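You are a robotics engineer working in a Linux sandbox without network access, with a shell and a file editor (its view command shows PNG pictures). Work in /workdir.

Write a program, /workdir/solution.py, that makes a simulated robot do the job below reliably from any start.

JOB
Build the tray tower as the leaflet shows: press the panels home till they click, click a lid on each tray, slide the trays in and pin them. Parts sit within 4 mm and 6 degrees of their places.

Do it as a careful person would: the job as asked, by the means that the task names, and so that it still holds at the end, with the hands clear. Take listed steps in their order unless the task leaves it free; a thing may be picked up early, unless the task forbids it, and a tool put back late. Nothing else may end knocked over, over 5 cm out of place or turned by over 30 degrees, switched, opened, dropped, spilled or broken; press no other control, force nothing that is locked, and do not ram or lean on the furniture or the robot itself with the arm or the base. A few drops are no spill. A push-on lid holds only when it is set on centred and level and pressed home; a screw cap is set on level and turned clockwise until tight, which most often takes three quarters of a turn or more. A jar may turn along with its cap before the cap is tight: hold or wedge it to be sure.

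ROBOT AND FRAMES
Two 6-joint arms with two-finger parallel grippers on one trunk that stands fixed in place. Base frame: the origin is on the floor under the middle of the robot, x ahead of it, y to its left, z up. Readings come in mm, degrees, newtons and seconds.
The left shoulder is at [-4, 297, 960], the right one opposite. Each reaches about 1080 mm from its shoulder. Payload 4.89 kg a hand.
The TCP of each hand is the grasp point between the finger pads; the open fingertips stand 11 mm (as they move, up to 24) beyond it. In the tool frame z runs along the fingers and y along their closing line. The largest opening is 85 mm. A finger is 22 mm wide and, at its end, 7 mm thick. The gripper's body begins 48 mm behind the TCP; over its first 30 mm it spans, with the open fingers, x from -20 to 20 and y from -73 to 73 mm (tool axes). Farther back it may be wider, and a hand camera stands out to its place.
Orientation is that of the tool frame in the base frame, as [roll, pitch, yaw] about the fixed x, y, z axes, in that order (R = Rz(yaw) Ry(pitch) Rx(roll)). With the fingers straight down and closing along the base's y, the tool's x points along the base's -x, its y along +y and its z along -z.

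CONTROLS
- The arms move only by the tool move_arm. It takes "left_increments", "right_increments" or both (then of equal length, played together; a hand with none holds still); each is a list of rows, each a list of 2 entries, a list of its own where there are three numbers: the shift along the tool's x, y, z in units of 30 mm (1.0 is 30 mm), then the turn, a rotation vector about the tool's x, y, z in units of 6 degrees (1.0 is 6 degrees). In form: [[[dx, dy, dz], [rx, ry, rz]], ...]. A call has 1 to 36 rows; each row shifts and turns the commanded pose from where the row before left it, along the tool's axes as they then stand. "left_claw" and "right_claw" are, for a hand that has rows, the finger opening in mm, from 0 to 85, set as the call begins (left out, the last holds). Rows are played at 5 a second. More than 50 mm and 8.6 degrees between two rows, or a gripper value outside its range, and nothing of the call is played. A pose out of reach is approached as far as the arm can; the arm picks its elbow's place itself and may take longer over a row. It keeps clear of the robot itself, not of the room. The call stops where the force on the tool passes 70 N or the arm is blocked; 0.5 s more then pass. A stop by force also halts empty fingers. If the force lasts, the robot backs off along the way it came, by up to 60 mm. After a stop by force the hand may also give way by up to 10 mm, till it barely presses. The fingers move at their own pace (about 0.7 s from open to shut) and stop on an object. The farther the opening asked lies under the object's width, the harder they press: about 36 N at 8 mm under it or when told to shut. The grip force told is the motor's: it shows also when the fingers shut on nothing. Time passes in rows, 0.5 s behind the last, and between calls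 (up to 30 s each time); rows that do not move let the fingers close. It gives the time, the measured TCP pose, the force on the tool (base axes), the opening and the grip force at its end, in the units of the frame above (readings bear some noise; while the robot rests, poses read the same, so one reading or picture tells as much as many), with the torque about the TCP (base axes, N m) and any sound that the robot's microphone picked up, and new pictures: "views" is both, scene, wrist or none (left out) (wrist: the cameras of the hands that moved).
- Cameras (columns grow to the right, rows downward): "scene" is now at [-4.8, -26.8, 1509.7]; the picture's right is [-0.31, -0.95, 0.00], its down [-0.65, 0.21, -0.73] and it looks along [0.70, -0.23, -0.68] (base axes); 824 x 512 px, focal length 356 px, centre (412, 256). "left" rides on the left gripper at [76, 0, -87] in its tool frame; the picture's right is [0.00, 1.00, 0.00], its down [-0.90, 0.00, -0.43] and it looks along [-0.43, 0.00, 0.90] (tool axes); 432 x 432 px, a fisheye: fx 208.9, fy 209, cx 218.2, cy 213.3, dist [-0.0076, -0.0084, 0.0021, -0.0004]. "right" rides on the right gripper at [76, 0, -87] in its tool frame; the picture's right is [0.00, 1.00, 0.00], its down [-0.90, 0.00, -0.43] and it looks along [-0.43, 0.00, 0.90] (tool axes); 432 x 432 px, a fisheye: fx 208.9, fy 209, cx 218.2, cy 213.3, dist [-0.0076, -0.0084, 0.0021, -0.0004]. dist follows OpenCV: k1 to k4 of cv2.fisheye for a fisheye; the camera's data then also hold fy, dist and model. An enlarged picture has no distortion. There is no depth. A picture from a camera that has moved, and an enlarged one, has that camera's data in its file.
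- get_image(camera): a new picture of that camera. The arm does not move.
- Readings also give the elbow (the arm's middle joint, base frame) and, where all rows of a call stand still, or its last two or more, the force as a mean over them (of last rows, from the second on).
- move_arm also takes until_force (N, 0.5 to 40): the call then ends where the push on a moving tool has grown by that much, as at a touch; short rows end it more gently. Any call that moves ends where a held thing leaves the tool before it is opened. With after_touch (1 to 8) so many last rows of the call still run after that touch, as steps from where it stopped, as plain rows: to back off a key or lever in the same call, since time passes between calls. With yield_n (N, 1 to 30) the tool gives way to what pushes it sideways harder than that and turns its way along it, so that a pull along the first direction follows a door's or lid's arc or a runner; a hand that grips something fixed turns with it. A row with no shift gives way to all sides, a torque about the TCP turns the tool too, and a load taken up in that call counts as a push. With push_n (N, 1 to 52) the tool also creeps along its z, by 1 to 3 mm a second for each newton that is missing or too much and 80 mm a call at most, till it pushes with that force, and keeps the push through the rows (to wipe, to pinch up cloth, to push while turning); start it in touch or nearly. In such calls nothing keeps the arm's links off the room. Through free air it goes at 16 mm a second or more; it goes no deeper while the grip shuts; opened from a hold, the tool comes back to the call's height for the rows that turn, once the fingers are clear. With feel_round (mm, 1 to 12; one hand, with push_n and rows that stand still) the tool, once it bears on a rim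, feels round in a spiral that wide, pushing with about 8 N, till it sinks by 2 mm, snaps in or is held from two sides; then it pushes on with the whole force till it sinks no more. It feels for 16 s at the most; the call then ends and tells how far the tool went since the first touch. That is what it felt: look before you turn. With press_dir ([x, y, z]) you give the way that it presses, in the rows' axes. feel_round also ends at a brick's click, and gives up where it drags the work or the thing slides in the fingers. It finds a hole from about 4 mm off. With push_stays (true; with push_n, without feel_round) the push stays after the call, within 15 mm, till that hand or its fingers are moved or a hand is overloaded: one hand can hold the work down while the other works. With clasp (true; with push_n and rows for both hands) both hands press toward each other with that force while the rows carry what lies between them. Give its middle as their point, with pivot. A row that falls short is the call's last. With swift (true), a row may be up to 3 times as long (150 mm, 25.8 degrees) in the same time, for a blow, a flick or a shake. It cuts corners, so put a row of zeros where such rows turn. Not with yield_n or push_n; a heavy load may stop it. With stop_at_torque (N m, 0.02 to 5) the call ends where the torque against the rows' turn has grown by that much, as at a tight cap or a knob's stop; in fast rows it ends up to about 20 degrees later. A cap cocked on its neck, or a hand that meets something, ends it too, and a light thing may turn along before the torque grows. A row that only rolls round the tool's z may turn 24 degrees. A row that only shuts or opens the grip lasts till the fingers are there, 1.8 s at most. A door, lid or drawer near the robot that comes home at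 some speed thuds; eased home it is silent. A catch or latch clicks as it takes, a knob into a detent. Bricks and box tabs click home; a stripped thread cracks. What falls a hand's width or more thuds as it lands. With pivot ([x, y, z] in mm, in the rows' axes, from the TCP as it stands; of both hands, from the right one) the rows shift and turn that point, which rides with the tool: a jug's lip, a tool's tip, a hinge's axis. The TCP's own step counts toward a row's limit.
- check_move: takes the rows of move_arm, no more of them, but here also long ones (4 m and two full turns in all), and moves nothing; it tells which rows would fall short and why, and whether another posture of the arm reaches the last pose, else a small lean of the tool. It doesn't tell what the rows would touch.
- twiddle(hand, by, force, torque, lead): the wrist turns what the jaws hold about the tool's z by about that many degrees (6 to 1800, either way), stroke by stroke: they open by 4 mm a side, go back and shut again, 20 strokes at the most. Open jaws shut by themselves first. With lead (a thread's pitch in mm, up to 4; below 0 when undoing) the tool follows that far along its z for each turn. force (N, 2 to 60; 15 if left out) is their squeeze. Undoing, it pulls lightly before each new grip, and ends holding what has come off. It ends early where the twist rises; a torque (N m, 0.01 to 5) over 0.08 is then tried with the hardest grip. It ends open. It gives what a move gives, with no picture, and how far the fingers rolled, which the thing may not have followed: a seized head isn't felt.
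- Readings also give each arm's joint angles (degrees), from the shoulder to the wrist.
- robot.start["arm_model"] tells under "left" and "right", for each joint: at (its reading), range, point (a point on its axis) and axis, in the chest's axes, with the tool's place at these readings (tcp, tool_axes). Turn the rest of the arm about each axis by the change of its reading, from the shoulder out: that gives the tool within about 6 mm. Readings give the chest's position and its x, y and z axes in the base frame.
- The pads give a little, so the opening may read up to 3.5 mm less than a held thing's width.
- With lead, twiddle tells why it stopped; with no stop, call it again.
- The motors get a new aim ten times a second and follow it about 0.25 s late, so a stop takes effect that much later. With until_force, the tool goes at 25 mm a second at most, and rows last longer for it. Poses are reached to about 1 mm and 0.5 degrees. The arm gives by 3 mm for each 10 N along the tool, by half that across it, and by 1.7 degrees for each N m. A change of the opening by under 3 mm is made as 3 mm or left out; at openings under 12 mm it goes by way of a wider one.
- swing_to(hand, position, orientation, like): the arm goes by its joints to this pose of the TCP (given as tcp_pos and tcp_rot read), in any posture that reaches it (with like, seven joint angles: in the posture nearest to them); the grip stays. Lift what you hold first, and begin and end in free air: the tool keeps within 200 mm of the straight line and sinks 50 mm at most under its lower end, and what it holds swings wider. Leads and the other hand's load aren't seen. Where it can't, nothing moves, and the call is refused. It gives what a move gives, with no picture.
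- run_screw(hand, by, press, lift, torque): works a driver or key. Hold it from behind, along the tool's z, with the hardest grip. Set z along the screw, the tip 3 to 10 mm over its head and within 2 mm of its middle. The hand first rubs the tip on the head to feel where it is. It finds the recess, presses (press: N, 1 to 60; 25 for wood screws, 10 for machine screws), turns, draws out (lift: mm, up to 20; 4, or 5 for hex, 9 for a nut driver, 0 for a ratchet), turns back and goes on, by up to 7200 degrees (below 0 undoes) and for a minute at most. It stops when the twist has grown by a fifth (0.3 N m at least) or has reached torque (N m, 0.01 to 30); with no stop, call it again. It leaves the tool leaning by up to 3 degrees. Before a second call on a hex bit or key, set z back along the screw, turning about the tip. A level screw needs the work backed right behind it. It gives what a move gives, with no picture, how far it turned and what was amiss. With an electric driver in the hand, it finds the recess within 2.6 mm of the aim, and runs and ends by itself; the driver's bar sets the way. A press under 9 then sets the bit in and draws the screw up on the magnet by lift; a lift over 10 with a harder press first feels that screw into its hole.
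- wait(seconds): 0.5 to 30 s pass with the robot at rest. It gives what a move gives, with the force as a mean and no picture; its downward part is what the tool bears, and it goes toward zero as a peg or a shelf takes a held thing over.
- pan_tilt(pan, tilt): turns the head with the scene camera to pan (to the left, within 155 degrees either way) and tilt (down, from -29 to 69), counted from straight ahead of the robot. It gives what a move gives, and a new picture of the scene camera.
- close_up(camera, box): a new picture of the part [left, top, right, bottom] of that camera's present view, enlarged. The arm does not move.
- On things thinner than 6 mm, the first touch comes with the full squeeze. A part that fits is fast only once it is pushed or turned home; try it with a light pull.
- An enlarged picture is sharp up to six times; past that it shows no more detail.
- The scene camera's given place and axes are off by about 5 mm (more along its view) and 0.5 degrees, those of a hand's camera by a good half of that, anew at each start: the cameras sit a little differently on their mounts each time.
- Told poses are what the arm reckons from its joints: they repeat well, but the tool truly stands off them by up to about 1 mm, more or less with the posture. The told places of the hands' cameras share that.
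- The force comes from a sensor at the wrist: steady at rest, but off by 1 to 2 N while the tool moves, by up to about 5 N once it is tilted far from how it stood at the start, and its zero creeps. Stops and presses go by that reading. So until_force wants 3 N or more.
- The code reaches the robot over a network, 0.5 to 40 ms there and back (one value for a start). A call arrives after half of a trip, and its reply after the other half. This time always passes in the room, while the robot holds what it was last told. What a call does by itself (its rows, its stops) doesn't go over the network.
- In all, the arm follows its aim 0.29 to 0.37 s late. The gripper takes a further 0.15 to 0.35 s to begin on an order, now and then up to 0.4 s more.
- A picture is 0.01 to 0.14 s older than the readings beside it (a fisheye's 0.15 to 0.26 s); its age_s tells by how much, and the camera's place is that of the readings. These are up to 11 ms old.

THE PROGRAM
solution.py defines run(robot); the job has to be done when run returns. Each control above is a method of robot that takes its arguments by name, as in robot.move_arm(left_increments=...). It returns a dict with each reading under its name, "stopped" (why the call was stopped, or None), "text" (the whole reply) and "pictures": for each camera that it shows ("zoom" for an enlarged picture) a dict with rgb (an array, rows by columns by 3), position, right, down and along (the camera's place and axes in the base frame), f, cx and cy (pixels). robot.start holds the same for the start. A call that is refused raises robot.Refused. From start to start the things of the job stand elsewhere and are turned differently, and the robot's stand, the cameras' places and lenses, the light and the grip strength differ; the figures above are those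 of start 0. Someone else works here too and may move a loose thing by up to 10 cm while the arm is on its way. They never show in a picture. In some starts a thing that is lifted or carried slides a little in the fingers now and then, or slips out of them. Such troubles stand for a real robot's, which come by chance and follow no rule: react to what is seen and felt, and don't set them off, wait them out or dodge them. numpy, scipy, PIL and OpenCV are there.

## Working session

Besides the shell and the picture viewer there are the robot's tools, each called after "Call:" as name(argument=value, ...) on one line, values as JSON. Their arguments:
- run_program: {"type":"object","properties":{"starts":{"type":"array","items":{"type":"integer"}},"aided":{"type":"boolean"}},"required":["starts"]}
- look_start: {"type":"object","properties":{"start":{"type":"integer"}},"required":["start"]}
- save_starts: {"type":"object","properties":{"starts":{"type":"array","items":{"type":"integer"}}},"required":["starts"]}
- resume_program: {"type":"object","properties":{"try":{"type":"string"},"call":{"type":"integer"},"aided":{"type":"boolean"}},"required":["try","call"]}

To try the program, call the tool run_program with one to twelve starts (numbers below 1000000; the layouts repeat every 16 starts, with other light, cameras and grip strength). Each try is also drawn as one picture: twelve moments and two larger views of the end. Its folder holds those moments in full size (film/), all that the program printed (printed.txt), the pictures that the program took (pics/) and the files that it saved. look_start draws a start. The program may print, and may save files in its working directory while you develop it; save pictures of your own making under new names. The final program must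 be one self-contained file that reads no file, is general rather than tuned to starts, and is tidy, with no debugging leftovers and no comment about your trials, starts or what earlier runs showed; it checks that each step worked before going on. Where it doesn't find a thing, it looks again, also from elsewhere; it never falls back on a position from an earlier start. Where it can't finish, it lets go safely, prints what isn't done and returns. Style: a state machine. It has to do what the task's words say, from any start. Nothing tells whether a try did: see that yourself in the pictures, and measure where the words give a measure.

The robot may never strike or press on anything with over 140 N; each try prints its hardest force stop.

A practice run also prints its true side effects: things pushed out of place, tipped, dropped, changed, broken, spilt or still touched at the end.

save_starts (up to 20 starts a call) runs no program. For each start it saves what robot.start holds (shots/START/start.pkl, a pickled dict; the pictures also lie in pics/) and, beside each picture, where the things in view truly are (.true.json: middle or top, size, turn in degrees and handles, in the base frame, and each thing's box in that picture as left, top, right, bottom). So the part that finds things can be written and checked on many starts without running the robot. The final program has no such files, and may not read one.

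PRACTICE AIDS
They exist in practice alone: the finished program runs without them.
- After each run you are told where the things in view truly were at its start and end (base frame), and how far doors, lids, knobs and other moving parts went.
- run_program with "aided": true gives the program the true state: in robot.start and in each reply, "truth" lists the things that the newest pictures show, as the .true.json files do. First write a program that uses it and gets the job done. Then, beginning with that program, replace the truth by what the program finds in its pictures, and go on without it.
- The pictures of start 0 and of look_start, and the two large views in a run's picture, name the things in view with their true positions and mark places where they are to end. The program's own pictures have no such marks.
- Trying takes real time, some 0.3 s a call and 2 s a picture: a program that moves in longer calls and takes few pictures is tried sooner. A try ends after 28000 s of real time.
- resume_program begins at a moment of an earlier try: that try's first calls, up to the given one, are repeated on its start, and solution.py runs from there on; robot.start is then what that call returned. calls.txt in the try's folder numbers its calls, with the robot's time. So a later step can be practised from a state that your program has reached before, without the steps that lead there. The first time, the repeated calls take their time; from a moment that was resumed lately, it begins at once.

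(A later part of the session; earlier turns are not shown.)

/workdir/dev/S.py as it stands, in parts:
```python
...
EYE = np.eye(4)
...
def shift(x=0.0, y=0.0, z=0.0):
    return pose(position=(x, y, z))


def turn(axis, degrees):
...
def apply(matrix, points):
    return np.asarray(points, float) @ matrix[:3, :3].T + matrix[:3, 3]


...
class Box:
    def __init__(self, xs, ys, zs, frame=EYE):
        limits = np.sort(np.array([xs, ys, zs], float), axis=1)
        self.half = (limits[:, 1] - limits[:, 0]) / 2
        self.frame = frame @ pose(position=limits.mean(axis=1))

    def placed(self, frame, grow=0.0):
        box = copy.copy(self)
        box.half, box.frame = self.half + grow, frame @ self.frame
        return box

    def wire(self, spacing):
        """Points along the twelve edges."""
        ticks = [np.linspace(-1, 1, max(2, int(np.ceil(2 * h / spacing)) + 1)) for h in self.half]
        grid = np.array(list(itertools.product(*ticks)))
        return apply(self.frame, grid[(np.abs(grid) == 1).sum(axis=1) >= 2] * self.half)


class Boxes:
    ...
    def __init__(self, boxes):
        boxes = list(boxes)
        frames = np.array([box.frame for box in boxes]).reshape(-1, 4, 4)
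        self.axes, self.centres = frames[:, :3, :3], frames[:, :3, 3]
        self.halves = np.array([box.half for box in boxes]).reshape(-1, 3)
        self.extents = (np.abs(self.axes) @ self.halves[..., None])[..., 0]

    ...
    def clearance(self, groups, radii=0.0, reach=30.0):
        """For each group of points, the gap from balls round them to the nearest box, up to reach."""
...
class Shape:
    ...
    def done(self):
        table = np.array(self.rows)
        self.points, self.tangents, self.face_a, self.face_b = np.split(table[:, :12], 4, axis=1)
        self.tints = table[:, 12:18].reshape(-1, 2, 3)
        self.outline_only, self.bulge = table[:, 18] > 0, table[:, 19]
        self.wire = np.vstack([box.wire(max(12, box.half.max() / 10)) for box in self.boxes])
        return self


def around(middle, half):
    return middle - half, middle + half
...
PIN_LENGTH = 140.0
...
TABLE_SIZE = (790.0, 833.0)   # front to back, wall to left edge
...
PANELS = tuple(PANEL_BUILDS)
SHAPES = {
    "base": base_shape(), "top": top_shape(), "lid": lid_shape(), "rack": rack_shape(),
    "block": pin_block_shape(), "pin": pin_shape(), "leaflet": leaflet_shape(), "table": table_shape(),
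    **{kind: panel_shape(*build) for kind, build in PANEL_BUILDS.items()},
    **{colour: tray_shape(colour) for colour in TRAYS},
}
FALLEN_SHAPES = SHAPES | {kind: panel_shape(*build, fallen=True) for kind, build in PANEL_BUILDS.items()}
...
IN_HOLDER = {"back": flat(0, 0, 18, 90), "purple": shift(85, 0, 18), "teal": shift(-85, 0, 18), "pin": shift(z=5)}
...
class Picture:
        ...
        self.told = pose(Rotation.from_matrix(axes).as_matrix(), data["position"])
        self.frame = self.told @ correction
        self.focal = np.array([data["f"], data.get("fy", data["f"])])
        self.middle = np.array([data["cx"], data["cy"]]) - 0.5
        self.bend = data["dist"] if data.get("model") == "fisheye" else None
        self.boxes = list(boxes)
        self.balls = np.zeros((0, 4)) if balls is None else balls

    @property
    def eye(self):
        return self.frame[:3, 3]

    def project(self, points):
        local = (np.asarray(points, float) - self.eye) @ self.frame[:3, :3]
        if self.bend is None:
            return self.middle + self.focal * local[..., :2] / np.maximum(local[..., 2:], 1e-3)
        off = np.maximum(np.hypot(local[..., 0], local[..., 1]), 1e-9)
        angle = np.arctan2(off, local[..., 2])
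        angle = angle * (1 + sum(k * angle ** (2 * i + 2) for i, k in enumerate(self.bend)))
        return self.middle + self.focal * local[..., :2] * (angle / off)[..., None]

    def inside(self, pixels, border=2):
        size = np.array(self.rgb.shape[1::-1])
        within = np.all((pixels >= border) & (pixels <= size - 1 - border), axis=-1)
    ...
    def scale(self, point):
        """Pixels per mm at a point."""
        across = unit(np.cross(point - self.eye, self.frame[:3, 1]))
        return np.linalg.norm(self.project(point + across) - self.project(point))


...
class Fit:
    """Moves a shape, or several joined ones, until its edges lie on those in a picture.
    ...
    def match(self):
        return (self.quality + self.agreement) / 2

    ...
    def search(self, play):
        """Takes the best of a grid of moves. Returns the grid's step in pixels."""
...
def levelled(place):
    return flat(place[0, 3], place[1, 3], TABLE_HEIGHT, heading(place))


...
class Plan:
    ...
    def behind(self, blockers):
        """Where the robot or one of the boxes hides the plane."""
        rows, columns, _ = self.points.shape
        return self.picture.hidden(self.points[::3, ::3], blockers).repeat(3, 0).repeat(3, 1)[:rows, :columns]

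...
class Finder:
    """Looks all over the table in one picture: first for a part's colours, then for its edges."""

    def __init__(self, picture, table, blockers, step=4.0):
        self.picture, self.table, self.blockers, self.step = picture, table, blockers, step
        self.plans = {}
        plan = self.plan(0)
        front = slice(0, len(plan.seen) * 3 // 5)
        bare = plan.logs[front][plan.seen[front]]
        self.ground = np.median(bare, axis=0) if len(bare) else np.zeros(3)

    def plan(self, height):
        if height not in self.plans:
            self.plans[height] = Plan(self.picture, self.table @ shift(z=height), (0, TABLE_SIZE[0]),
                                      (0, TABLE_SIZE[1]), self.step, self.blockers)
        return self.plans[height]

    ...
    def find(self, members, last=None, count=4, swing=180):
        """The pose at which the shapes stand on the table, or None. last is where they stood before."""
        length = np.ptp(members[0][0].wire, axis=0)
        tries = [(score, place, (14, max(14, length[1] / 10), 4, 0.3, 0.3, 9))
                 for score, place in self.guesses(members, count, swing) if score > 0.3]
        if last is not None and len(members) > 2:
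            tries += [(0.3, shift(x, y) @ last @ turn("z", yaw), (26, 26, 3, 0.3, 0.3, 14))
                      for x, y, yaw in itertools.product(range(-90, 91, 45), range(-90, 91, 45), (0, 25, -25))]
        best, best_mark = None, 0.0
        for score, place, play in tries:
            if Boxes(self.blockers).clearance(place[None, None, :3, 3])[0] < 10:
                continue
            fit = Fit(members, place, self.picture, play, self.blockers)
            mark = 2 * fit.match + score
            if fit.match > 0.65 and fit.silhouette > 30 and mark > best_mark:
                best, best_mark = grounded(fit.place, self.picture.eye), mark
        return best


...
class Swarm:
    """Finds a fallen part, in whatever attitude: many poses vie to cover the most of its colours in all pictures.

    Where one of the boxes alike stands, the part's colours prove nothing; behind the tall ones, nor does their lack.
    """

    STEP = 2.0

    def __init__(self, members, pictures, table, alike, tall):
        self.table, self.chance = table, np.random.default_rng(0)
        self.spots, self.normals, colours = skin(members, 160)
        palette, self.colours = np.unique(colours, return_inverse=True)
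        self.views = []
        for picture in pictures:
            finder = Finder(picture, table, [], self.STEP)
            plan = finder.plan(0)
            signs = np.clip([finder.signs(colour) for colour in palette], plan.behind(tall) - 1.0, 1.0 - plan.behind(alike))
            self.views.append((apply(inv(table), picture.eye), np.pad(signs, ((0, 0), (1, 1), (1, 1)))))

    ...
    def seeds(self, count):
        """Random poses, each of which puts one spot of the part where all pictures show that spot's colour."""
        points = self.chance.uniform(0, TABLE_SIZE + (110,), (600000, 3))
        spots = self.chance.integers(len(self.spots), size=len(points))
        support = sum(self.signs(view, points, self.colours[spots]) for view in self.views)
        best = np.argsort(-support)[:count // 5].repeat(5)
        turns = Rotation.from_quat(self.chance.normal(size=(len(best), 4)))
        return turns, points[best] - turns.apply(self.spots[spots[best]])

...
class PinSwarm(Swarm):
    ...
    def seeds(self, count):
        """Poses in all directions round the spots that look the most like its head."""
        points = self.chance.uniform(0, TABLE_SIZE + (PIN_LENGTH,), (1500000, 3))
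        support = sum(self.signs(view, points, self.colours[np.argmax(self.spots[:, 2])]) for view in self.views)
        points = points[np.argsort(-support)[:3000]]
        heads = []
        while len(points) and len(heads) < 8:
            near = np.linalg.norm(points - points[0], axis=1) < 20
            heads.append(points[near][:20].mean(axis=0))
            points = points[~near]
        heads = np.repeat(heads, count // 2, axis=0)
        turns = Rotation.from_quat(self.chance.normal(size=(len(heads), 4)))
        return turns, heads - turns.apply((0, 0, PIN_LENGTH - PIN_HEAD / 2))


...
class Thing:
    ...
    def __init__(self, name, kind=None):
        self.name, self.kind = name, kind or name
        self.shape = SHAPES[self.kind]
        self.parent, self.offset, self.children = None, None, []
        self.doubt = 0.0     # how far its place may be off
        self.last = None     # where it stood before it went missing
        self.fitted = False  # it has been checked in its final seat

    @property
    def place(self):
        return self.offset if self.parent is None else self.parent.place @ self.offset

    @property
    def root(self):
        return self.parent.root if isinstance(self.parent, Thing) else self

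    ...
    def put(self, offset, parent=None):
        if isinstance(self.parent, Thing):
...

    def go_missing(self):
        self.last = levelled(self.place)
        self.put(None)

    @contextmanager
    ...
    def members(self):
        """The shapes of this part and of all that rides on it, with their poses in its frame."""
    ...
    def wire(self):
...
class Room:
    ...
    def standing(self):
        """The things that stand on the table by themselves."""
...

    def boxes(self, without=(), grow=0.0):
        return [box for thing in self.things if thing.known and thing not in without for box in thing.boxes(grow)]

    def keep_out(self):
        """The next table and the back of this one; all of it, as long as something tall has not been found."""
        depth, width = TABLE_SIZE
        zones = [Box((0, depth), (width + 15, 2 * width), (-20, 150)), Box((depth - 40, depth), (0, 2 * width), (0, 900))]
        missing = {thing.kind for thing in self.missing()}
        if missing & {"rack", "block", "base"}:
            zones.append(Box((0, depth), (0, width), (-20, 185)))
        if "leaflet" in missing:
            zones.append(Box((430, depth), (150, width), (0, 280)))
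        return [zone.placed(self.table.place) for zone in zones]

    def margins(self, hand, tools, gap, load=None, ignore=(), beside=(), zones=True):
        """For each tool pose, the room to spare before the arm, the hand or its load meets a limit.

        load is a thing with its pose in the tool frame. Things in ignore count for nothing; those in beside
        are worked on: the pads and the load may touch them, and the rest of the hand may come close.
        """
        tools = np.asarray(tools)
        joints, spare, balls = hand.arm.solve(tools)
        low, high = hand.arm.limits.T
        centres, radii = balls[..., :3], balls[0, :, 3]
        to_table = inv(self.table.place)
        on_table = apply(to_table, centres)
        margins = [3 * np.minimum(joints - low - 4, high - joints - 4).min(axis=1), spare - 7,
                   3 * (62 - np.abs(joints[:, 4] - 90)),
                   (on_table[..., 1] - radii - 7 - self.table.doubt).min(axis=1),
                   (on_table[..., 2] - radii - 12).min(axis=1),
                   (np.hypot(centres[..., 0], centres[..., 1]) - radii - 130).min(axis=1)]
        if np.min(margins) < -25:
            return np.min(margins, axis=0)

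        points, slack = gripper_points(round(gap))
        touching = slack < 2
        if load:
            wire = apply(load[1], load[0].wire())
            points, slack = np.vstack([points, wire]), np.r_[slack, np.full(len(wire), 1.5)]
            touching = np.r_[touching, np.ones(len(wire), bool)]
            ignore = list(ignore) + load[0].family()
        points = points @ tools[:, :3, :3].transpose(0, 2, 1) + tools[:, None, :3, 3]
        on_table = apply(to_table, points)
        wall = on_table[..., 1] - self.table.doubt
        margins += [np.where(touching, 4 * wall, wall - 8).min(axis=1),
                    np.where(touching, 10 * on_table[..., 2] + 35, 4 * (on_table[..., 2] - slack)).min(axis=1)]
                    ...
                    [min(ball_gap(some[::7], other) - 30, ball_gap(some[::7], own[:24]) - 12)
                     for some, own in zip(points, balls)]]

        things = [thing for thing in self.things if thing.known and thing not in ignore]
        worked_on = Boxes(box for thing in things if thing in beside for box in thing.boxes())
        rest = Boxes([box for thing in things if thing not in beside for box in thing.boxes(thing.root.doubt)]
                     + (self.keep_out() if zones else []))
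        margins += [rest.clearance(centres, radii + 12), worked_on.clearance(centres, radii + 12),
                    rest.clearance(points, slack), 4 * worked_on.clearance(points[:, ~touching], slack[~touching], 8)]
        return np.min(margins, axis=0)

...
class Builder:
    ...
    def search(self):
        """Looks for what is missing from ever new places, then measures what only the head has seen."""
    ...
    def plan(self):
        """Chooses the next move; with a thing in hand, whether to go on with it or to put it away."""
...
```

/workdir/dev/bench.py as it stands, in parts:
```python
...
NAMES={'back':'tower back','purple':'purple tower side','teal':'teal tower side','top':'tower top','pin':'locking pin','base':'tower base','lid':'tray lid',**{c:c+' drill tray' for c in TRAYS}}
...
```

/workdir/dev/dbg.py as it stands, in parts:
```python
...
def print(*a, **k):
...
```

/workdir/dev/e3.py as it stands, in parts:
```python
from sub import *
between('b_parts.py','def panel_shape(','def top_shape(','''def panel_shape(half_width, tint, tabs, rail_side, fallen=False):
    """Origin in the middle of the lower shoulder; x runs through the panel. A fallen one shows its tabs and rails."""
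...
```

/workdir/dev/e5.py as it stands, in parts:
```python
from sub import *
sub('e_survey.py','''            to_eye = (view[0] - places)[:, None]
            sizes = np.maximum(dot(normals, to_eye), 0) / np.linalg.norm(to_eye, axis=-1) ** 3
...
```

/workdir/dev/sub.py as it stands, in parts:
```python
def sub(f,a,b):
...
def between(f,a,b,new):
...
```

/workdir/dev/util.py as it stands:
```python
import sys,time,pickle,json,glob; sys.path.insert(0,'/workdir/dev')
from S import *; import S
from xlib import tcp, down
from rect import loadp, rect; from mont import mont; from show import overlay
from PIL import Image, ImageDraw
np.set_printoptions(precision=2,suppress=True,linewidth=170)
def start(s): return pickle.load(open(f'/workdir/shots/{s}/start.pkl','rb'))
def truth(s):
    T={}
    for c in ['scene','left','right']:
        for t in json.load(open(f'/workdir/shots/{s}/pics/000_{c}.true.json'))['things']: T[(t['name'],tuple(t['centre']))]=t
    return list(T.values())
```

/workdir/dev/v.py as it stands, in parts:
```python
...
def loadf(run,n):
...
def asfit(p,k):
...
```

View /workdir/m0.png

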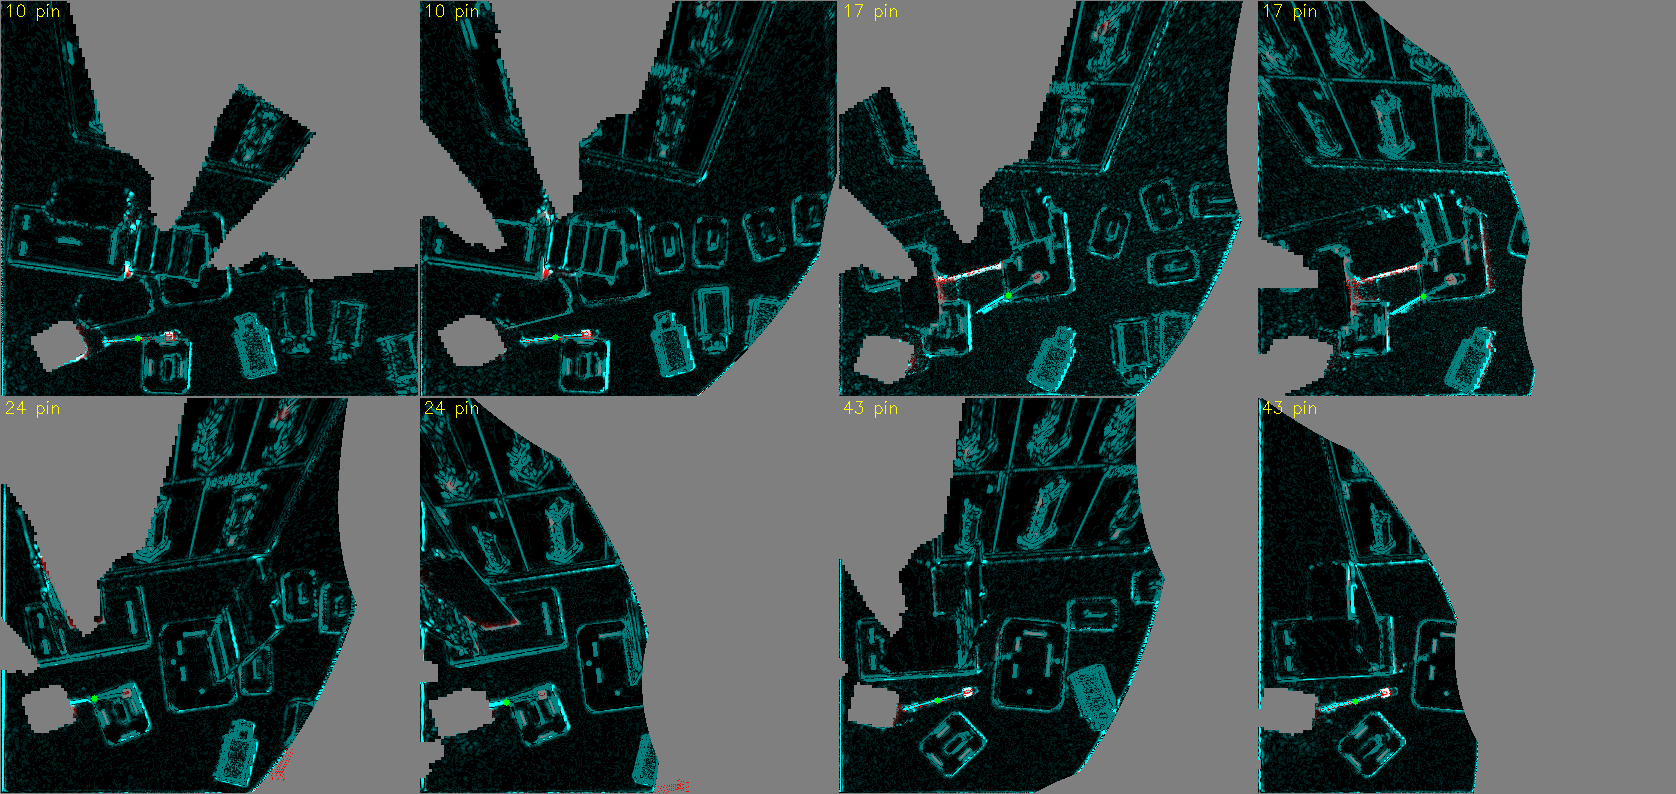

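```bash
cd /workdir/dev && python3 - <<'EOF'
from sub import *
# ---- survey
sub('e_survey.py','''    def __init__(self, picture, table, blockers, step=4.0):
        self.picture, self.table, self.blockers, self.step = picture, table, blockers, step
''','''    def __init__(self, picture, table, blockers, step=4.0, size=TABLE_SIZE):
        self.picture, self.table, self.blockers, self.step, self.size = picture, table, blockers, step, size
''')
sub('e_survey.py','''(0, TABLE_SIZE[0]),
                                      (0, TABLE_SIZE[1]), self.step''','''(0, self.size[0]),
                                      (0, self.size[1]), self.step''')
sub('e_survey.py','''shift(x, y) @ last @ turn("z", yaw)''','''shift(x, y) @ levelled(last) @ turn("z", yaw)''')
sub('e_survey.py','''    STEP = 2.0
''','''    STEP = 2.0
    AREA = (TABLE_SIZE[0], TABLE_SIZE[1] + 100)
''')
sub('e_survey.py','''Finder(picture, table, [], self.STEP)''','''Finder(picture, table, [], self.STEP, self.AREA)''')
sub('e_survey.py','''1.0 - plan.behind(alike))''','''1 - 0.7 * plan.behind(alike))''')
sub('e_survey.py','''the part's colours prove nothing; behind the tall ones, nor does their lack.''','''the part's colours prove little; behind the tall ones, their lack nothing.''')
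sub('e_survey.py','''TABLE_SIZE + (110,)''','''self.AREA + (110,)''')
sub('e_survey.py','''TABLE_SIZE + (PIN_LENGTH,)''','''self.AREA + (PIN_LENGTH,)''')

# ---- things
between('f_motion.py','''        self.name, self.kind = name, kind or name''','''    @property
    def place(self):''','''        self.name, self.kind = name, kind or name
        self.parent, self.offset, self.children = None, None, []
        self.doubt = 0.0     # how far its place may be off
        self.last = None     # where it was before it went missing
        self.hints = []      # other poses at which it may have come to rest
        self.losses = 0      # how often it has gone missing since it was last picked up
        self.fallen = False  # it lies or leans anyhow, or was picked up so
        self.fitted = False  # it has been checked in its final seat

    @property
    def shape(self):
        return (FALLEN_SHAPES if self.fallen else SHAPES)[self.kind]

''')
sub('f_motion.py','''    def go_missing(self):
        self.last = levelled(self.place)
        self.put(None)
''','''    @property
    def middle(self):
        return apply(self.place, self.shape.middle)

    def go_missing(self, *hints):
        self.last, self.hints, self.losses = self.place, list(hints), self.losses + 1
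        self.put(None)
''')
sub('b_parts.py','''        return self


def around''','''        self.middle = (self.wire.min(axis=0) + self.wire.max(axis=0)) / 2
        return self


def around''')
sub('f_motion.py','''    def boxes(self, without=(), grow=0.0):''','''    def fallen(self):
        """The things that lie or lean anyhow, the uppermost first."""
        return sorted((thing for thing in self.standing() if thing.fallen), key=lambda thing: -thing.middle[2])

    def boxes(self, without=(), grow=0.0):''')
sub('f_motion.py','''{"rack", "block", "base"}:''','''{"rack", "block", "base", *IN_HOLDER}:''')
sub('f_motion.py','''        are worked on: the pads and the load may touch them, and the rest of the hand may come close.''','''        are worked on: the load may touch them, the pads may graze them, and the rest of the hand may come close.''')
sub('f_motion.py','''        touching = slack < 2
''','''        touching = slack < 2
        pads = np.flatnonzero(touching)
''')
sub('f_motion.py','''                    rest.clearance(points, slack), 4 * worked_on.clearance(points[:, ~touching], slack[~touching], 8)]''',
'''                    rest.clearance(points, slack), 4 * worked_on.clearance(points[:, ~touching], slack[~touching], 8),
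                    15 * worked_on.clearance(points[:, pads], 0, 1) + 15]''')
EOF
cd ..; ./build.sh dev/dbg.py; cd dev; cp S.py S_new.py; cp ../src_ctx7/f_motion.py /tmp/f_old.py
(python3 tplan.py 0 1 2 3 4 5 6 7 > /tmp/tp_a.txt 2>&1 &  python3 tplan.py 8 9 10 11 12 13 14 15 > /tmp/tp_b.txt 2>&1; wait); cat /tmp/tp_a.txt /tmp/tp_b.txt | sed 's/; /;/g' | cut -c1-900; rm S_new.py
```

```text
0 4s back>base r w6 l30 m20/30;purple>base r w6 l-10 m10/30;teal>base r w6 l-30 m25/30;top>base r w14 l0 m25/24;base>TABLE(0,-180) r w44 l0 m30/23;lid 2>green r w36 l10 m22/20;green>TABLE(0,-10) r w36 l10 m24/27;green>base r w26 l35 m13/20;lid 4>yellow r w36 l10 m30/20;yellow>base r w26 l15 m16/16;red>TABLE(57,85) r w33 l30 m20/9;lid 3>red r w12 l20 m26/22;red>base r w26 l15 m24/16;lid 1>TABLE(57,2) r w12 l40 m13/14;lid 1>blue r w12 l20 m9/24;blue>base r w26 l10 m22/20;pin>base r w18 l0 m30/16
1 2s back>base l w6 l0 m30/30;purple>base l w6 l0 m30/30;teal>base l w6 l0 m30/30;top>base l w14 l0 m30/24;lid 1>green l w12 l0 m30/20;green>base l w26 l25 m24/16;lid 4>yellow l w12 l0 m28/20;yellow>base l w26 l15 m17/16;lid 2>red l w36 l30 m30/16;red>TABLE(57,-14) l w36 l30 m16/30;red>base l w26 l15 m10/16;lid 3>blue l w36 l20 m20/24;blue>base l w26 l10 m24/20;pin>base l w18 l0 m28/16
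2 2s back>base r w6 l10 m23/30;purple>base r w6 l0 m30/30;teal>base r w6 l10 m18/30;top>base r w14 l0 m26/24;lid 2>green r w36 l10 m30/20;green>base r w26 l25 m10/14;lid 1>yellow r w12 l10 m25/20;yellow>base r w26 l15 m19/16;lid 4>red r w36 l30 m30/24;red>TABLE(0,-29) r w36 l30 m24/14;red>base r w26 l30 m16/16;lid 3>blue r w12 l30 m20/24;blue>base r w26 l10 m21/20;pin>base r w18 l0 m30/16
3 2s back>base r w6 l0 m30/30;purple>base r w6 l0 m30/30;teal>base r w6 l0 m30/30;top>base r w14 l0 m30/24;lid 1>green r w12 l0 m30/20;green>base r w26 l25 m19/14;lid 2>yellow r w12 l0 m14/20;yellow>base r w26 l15 m23/16;lid 3>red r w36 l20 m30/21;red>TABLE(0,-46) r w36 l20 m21/8;red>base r w26 l15 m20/16;lid 4>blue r w12 l10 m24/20;blue>TABLE(57,-81) r w54 l10 m30/22;blue>base r w26 l10 m23/20;pin>base r w18 l0 m30/16
4 2s back>base r w6 l10 m24/30;purple>base r w6 l0 m30/30;teal>base r w6 l10 m22/30;top>base r w44 l0 m25/30;lid 1>green r w36 l10 m30/17;green>base r w26 l25 m13/16;lid 4>yellow r w12 l0 m30/20;yellow>base r w26 l15 m9/16;lid 2>red r w36 l30 m30/24;red>TABLE(0,56) r w36 l40 m20/17;red>base r w26 l15 m24/16;lid 3>blue r w36 l30 m5/24;blue>base r w26 l10 m22/20;pin>base r w18 l0 m30/16
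5 4s back>base r w6 l30 m18/30;purple>base r w6 l10 m25/30;teal>base l w6 l20 m30/30;top>base r w14 l0 m30/24;lid 1>green r w36 l20 m28/24;green>TABLE(57,-34) r w36 l30 m24/21;green>base r w26 l30 m16/16;lid 4>yellow r w12 l0 m30/20;yellow>base r w26 l-20 m19/10;red>TABLE(80,38) r w3 l40 m17/20;lid 2>red r w36 l30 m26/24;red>base r w26 l30 m16/16;lid 3>blue r w12 l30 m17/24;blue>base r w26 l10 m23/20;pin>base r w18 l0 m30/16
6 2s back>base r w6 l20 m27/30;purple>base r w6 l0 m21/30;teal>base r w6 l20 m12/30;top>base r w14 l0 m30/24;lid 1>green r w36 l10 m30/20;green>base r w26 l25 m18/16;lid 2>yellow r w12 l0 m30/20;yellow>base r w26 l15 m10/16;lid 3>red r w36 l30 m19/24;red>TABLE(40,-33) r w36 l30 m24/30;red>base r w26 l15 m20/16;lid 4>blue r w12 l0 m30/20;blue>base r w26 l-10 m21/20;pin>base r w18 l0 m30/16
7 3s back>base r w6 l10 m29/30;purple>base r w6 l0 m30/30;teal>base r w6 l20 m30/30;top>base r w14 l0 m30/24;lid 2>green r w36 l10 m14/13;green>TABLE(40,-29) r w36 l30 m24/22;green>base r w26 l25 m17/16;lid 4>yellow r w12 l10 m26/20;yellow>base r w26 l15 m17/16;lid 1>red r w36 l30 m30/13;red>TABLE(57,-28) r w36 l40 m20/30;red>base r w26 l25 m19/16;lid 3>TABLE(89,60) r w36 l40 m24/30;lid 3>blue r w12 l20 m15/24;blue>base r w26 l-10 m18/20;pin>base r w18 l0 m30/16
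8 3s back>base r w6 l20 m16/30;purple>base r w6 l0 m10/24;base>TABLE(0,-177) r w6 l0 m30/13;teal>base r w6 l30 m29/30;top>base r w14 l0 m30/24;lid 1>green r w36 l10 m30/20;green>TABLE(40,-1) r w36 l10 m24/20;green>base r w26 l40 m11/24;lid 2>yellow r w12 l0 m16/20;yellow>base r w26 l15 m20/16;red>TABLE(57,119) r w33 l40 m5/8;lid 4>red r w12 l20 m20/21;red>base r w26 l15 m24/16;lid 3>TABLE(89,-60) r w36 l40 m11/17;lid 3>blue r w36 l20 m13/24;blue>base r w26 l10 m21/20;pin>base r w18 l0 m30/16
9 3s back>base r w6 l0 m27/30;purple>base r w6 l0 m30/30;teal>base r w6 l20 m27/30;top>base r w14 l0 m30/24;base>TABLE(0,-109) r w14 l0 m20/29;lid 2>green r w36 l20 m27/24;green>TABLE(0,-31) r w36 l20 m24/25;green>base r w26 l25 m11/12;lid 4>yellow r w12 l0 m30/20;yellow>base r w26 l15 m15/16;lid 1>TABLE(170,-63) r w12 l40 m17/14;lid 1>red r w36 l20 m30/24;red>base r w26 l15 m14/16;lid 3>TABLE(80,84) r w12 l40 m26/6;lid 3>blue r w36 l20 m30/24;blue>base r w26 l10 m18/20;pin>base r w18 l0 m30/16
10 4s back>base r w6 l-10 m18/29;purple>base r w6 l0 m30/30;teal>base r w6 l30 m10/30;top>base r w14 l0 m30/24;base>TABLE(0,-97) r w14 l0 m20/26;lid 1>green r w36 l10 m24/14;green>TABLE(40,-29) r w36 l30 m24/30;green>base r w26 l25 m20/16;lid 2>yellow r w12 l0 m30/20;yellow>base l w26 l15 m21/16;red>TABLE(80,-1) r w33 l40 m27/17;lid 4>red r w36 l20 m30/22;red>base r w26 l15 m24/16;lid 3>blue r w36 l30 m25/24;blue>TABLE(0,-94) r w54 l0 m30/20;blue>base r w26 l10 m23/20;pin>base r w18 l0 m30/16
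11 3s back>base r w6 l0 m22/30;purple>base r w6 l0 m30/30;teal>base r w6 l10 m30/30;top>base r w14 l0 m30/24;lid 2>green r w12 l10 m30/16;green>base r w26 l25 m23/16;lid 4>yellow r w12 l0 m23/20;yellow>TABLE(0,169) r w54 l0 m21/20;yellow>base r w26 l15 m18/16;red>TABLE(80,86) r w3 l30 m20/9;lid 3>red r w12 l20 m18/24;red>base r w26 l15 m5/16;lid 1>blue r w36 l10 m30/20;blue>base r w26 l10 m22/20;pin>base r w18 l0 m30/16
12 3s back>base l w6 l30 m30/27;purple>base r w6 l10 m20/30;teal>base l w6 l10 m30/26;top>base r w14 l0 m30/24;lid 2>green r w36 l10 m30/20;green>base r w26 l35 m8/20;lid 4>yellow r w12 l0 m30/20;yellow>TABLE(0,150) r w54 l0 m30/20;yellow>base r w26 l15 m24/16;lid 3>red r w36 l30 m30/22;red>TABLE(0,-45) r w36 l30 m22/9;red>base r w26 l40 m18/24;lid 1>TABLE(57,-2) r w12 l30 m19/30;lid 1>blue r w12 l20 m24/24;blue>base r w26 l10 m20/20;pin>base r w18 l0 m30/16
13 2s back>base r w6 l0 m30/30;purple>base r w6 l0 m30/30;teal>base r w6 l10 m30/30;top>base r w44 l0 m30/30;lid 1>green r w12 l0 m30/20;green>base r w26 l25 m13/16;lid 2>yellow r w36 l10 m30/20;yellow>base r w26 l15 m13/16;lid 3>red r w36 l30 m30/24;red>TABLE(57,103) r w36 l40 m20/11;red>base r w26 l15 m24/16;lid 4>blue r w12 l0 m30/20;blue>base r w26 l10 m24/20;pin>base r w18 l0 m30/16
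14 2s back>base r w6 l0 m15/30;purple>base r w6 l0 m30/30;teal>base r w6 l10 m20/30;top>base r w14 l0 m30/24;lid 1>green r w36 l10 m25/20;green>base r w26 l30 m15/16;lid 2>yellow r w12 l0 m30/17;yellow>base r w26 l15 m17/16;lid 3>red r w36 l30 m13/24;red>TABLE(40,-31) r w36 l30 m24/30;red>base r w26 l15 m21/16;lid 4>blue r w12 l0 m30/20;blue>base r w26 l10 m18/20;pin>base r w18 l0 m30/16
15 2s back>base l w6 l0 m30/30;purple>base l w6 l0 m30/30;teal>base l w6 l0 m30/30;top>base l w14 l0 m30/24;lid 1>green l w12 l0 m30/20;green>base l w26 l25 m22/13;lid 2>yellow l w12 l0 m25/20;yellow>base l w26 l15 m22/16;lid 3>red l w36 l10 m20/18;red>base l w26 l35 m7/20;lid 4>blue l w12 l30 m30/21;blue>TABLE(40,-95) l w36 l30 m22/14;blue>base l w26 l10 m23/20;pin>base l w18 l0 m30/16
```

```bash
cd /workdir/dev && cat > hold.py <<'EOF'
from v import *
import re
from multiprocessing import Pool
from bench import NAMES
J=[]
for r in sorted(glob.glob('/workdir/runs/01[678]*')):
    k=0
    for l in open(r+'/log.txt'):
        if re.match(r'   (locate rack|locate block)',l) and k<22: J.append((r.split('/')[-1],)+tuple(map(int,re.search(r'#(\d+)\.(\d+)',l).groups()))); k+=1
def job(j):
    try: p=loadf(*j[:2]); f=asfit(p,j[2])
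    except Exception: return []
    g=p.fits[j[2]]; o=[]
    bx=[[b.placed(f.prior@m[1],1) for b in m[0].boxes] for m in f.members]
    bare=Fit(f.members[:1],f.prior,p,f.play,f.blockers+sum(bx[1:],[]))
    for i,(kind,off) in enumerate(g['members']):
        if not i: continue
        P=f.place@off; c=Fit([(SHAPES[kind],EYE)],P,p,(2,2,1,1,1,1),f.blockers+sum(bx[:i]+bx[i+1:],[]))
        ts=[t for t in g['truth'] or [] if t['name']==NAMES[kind]]
        err=np.linalg.norm(ts[0]['centre']-apply(P,SHAPES[kind].middle)) if ts else -1
        o.append((kind,j[0][1:3]+j[0][-3:],j[1],p.scale(P[:3,3]),bare.match,bare.silhouette,f.match,c.match,c.silhouette,err,ts[0]['tilt'] if ts else -1,p.bend is None))
    return o
with Pool(2) as P: R=sum(P.map(job,J),[])
for zoom in (True,False):
  for kind in PANELS+('pin',):
    S_=[r for r in R if r[0]==kind and r[-1]==zoom and r[8]>=20]
    ok=[r for r in S_ if 0<=r[9]<6 and r[10]<3]; bad=[r for r in S_ if r[9]>=6 or r[10]>=3]
    print('zoom' if zoom else 'wide',kind,len(ok),'ok match',np.percentile([r[7] for r in ok],[0,3,10,50]),'bare',np.percentile([r[4] for r in ok],[0,3,10,50]),'| bad',[(r[1],r[2],round(r[4],2),round(r[6],2),round(r[7],2),int(r[9]),r[10]) for r in bad][:7])
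EOF
python3 hold.py | sed 's/np.float64//g'
```

```text
multiprocessing.pool.RemoteTraceback: 
"""
Traceback (most recent call last):
  File "/workdir/dev/hold.py", line 19, in job
    ts=[t for t in g['truth'] or [] if t['name']==NAMES[kind]]
                   ~^^^^^^^^^
KeyError: 'truth'
"""

The above exception was the direct cause of the following exception:

Traceback (most recent call last):
  File "/workdir/dev/hold.py", line 23, in <module>
    with Pool(2) as P: R=sum(P.map(job,J),[])
                             ~~~~~^^^^^^^
KeyError: 'truth'
```

```bash
cd /workdir/dev && sed -i 's/01\[678\]/01[78]/' hold.py && python3 hold.py | sed 's/np.float64//g'
```

```text
multiprocessing.pool.RemoteTraceback: 
"""
Traceback (most recent call last):
  File "/workdir/dev/hold.py", line 21, in job
    o.append((kind,j[0][1:3]+j[0][-3:],j[1],p.scale(P[:3,3]),bare.match,bare.silhouette,f.match,c.match,c.silhouette,err,ts[0]['tilt'] if ts else -1,p.bend is None))
                                                                                        ^^^^^^^
  File "/workdir/dev/S.py", line 544, in match
    return (self.quality + self.agreement) / 2
            ^^^^^^^^^^^^
AttributeError: 'Fit' object has no attribute 'quality'
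"""

The above exception was the direct cause of the following exception:

Traceback (most recent call last):
  File "/workdir/dev/hold.py", line 23, in <module>
    with Pool(2) as P: R=sum(P.map(job,J),[])
                             ~~~~~^^^^^^^
AttributeError: 'Fit' object has no attribute 'quality'
```

```bash
cd /workdir/dev && sed -i 's/bare.silhouette,f.match,/bare.silhouette,refit(p,j[2]).match,/' hold.py && python3 hold.py | sed 's/np.float64//g'
```

```text
zoom back 20 ok match [0.62 0.68 0.73 0.83] bare [0.98 0.98 1.   1.  ] | bad []
zoom purple 39 ok match [0.78 0.84 0.85 0.91] bare [0.74 0.74 0.85 1.  ] | bad []
zoom teal 52 ok match [0.76 0.78 0.89 0.93] bare [0.58 0.7  0.76 1.  ] | bad []
zoom pin 17 ok match [0.69 0.71 0.75 0.91] bare [0.88 0.92 0.97 1.  ] | bad []
wide back 26 ok match [0.24 0.51 0.7  0.87] bare [0.48 0.51 0.61 0.92] | bad []
wide purple 44 ok match [0.69 0.72 0.86 0.93] bare [0.42 0.49 0.6  0.85] | bad []
wide teal 41 ok match [0.59 0.69 0.74 0.89] bare [0.42 0.5  0.63 0.84] | bad []
wide pin 38 ok match [0.8  0.87 0.94 0.98] bare [0.7  0.88 0.93 0.98] | bad []
```

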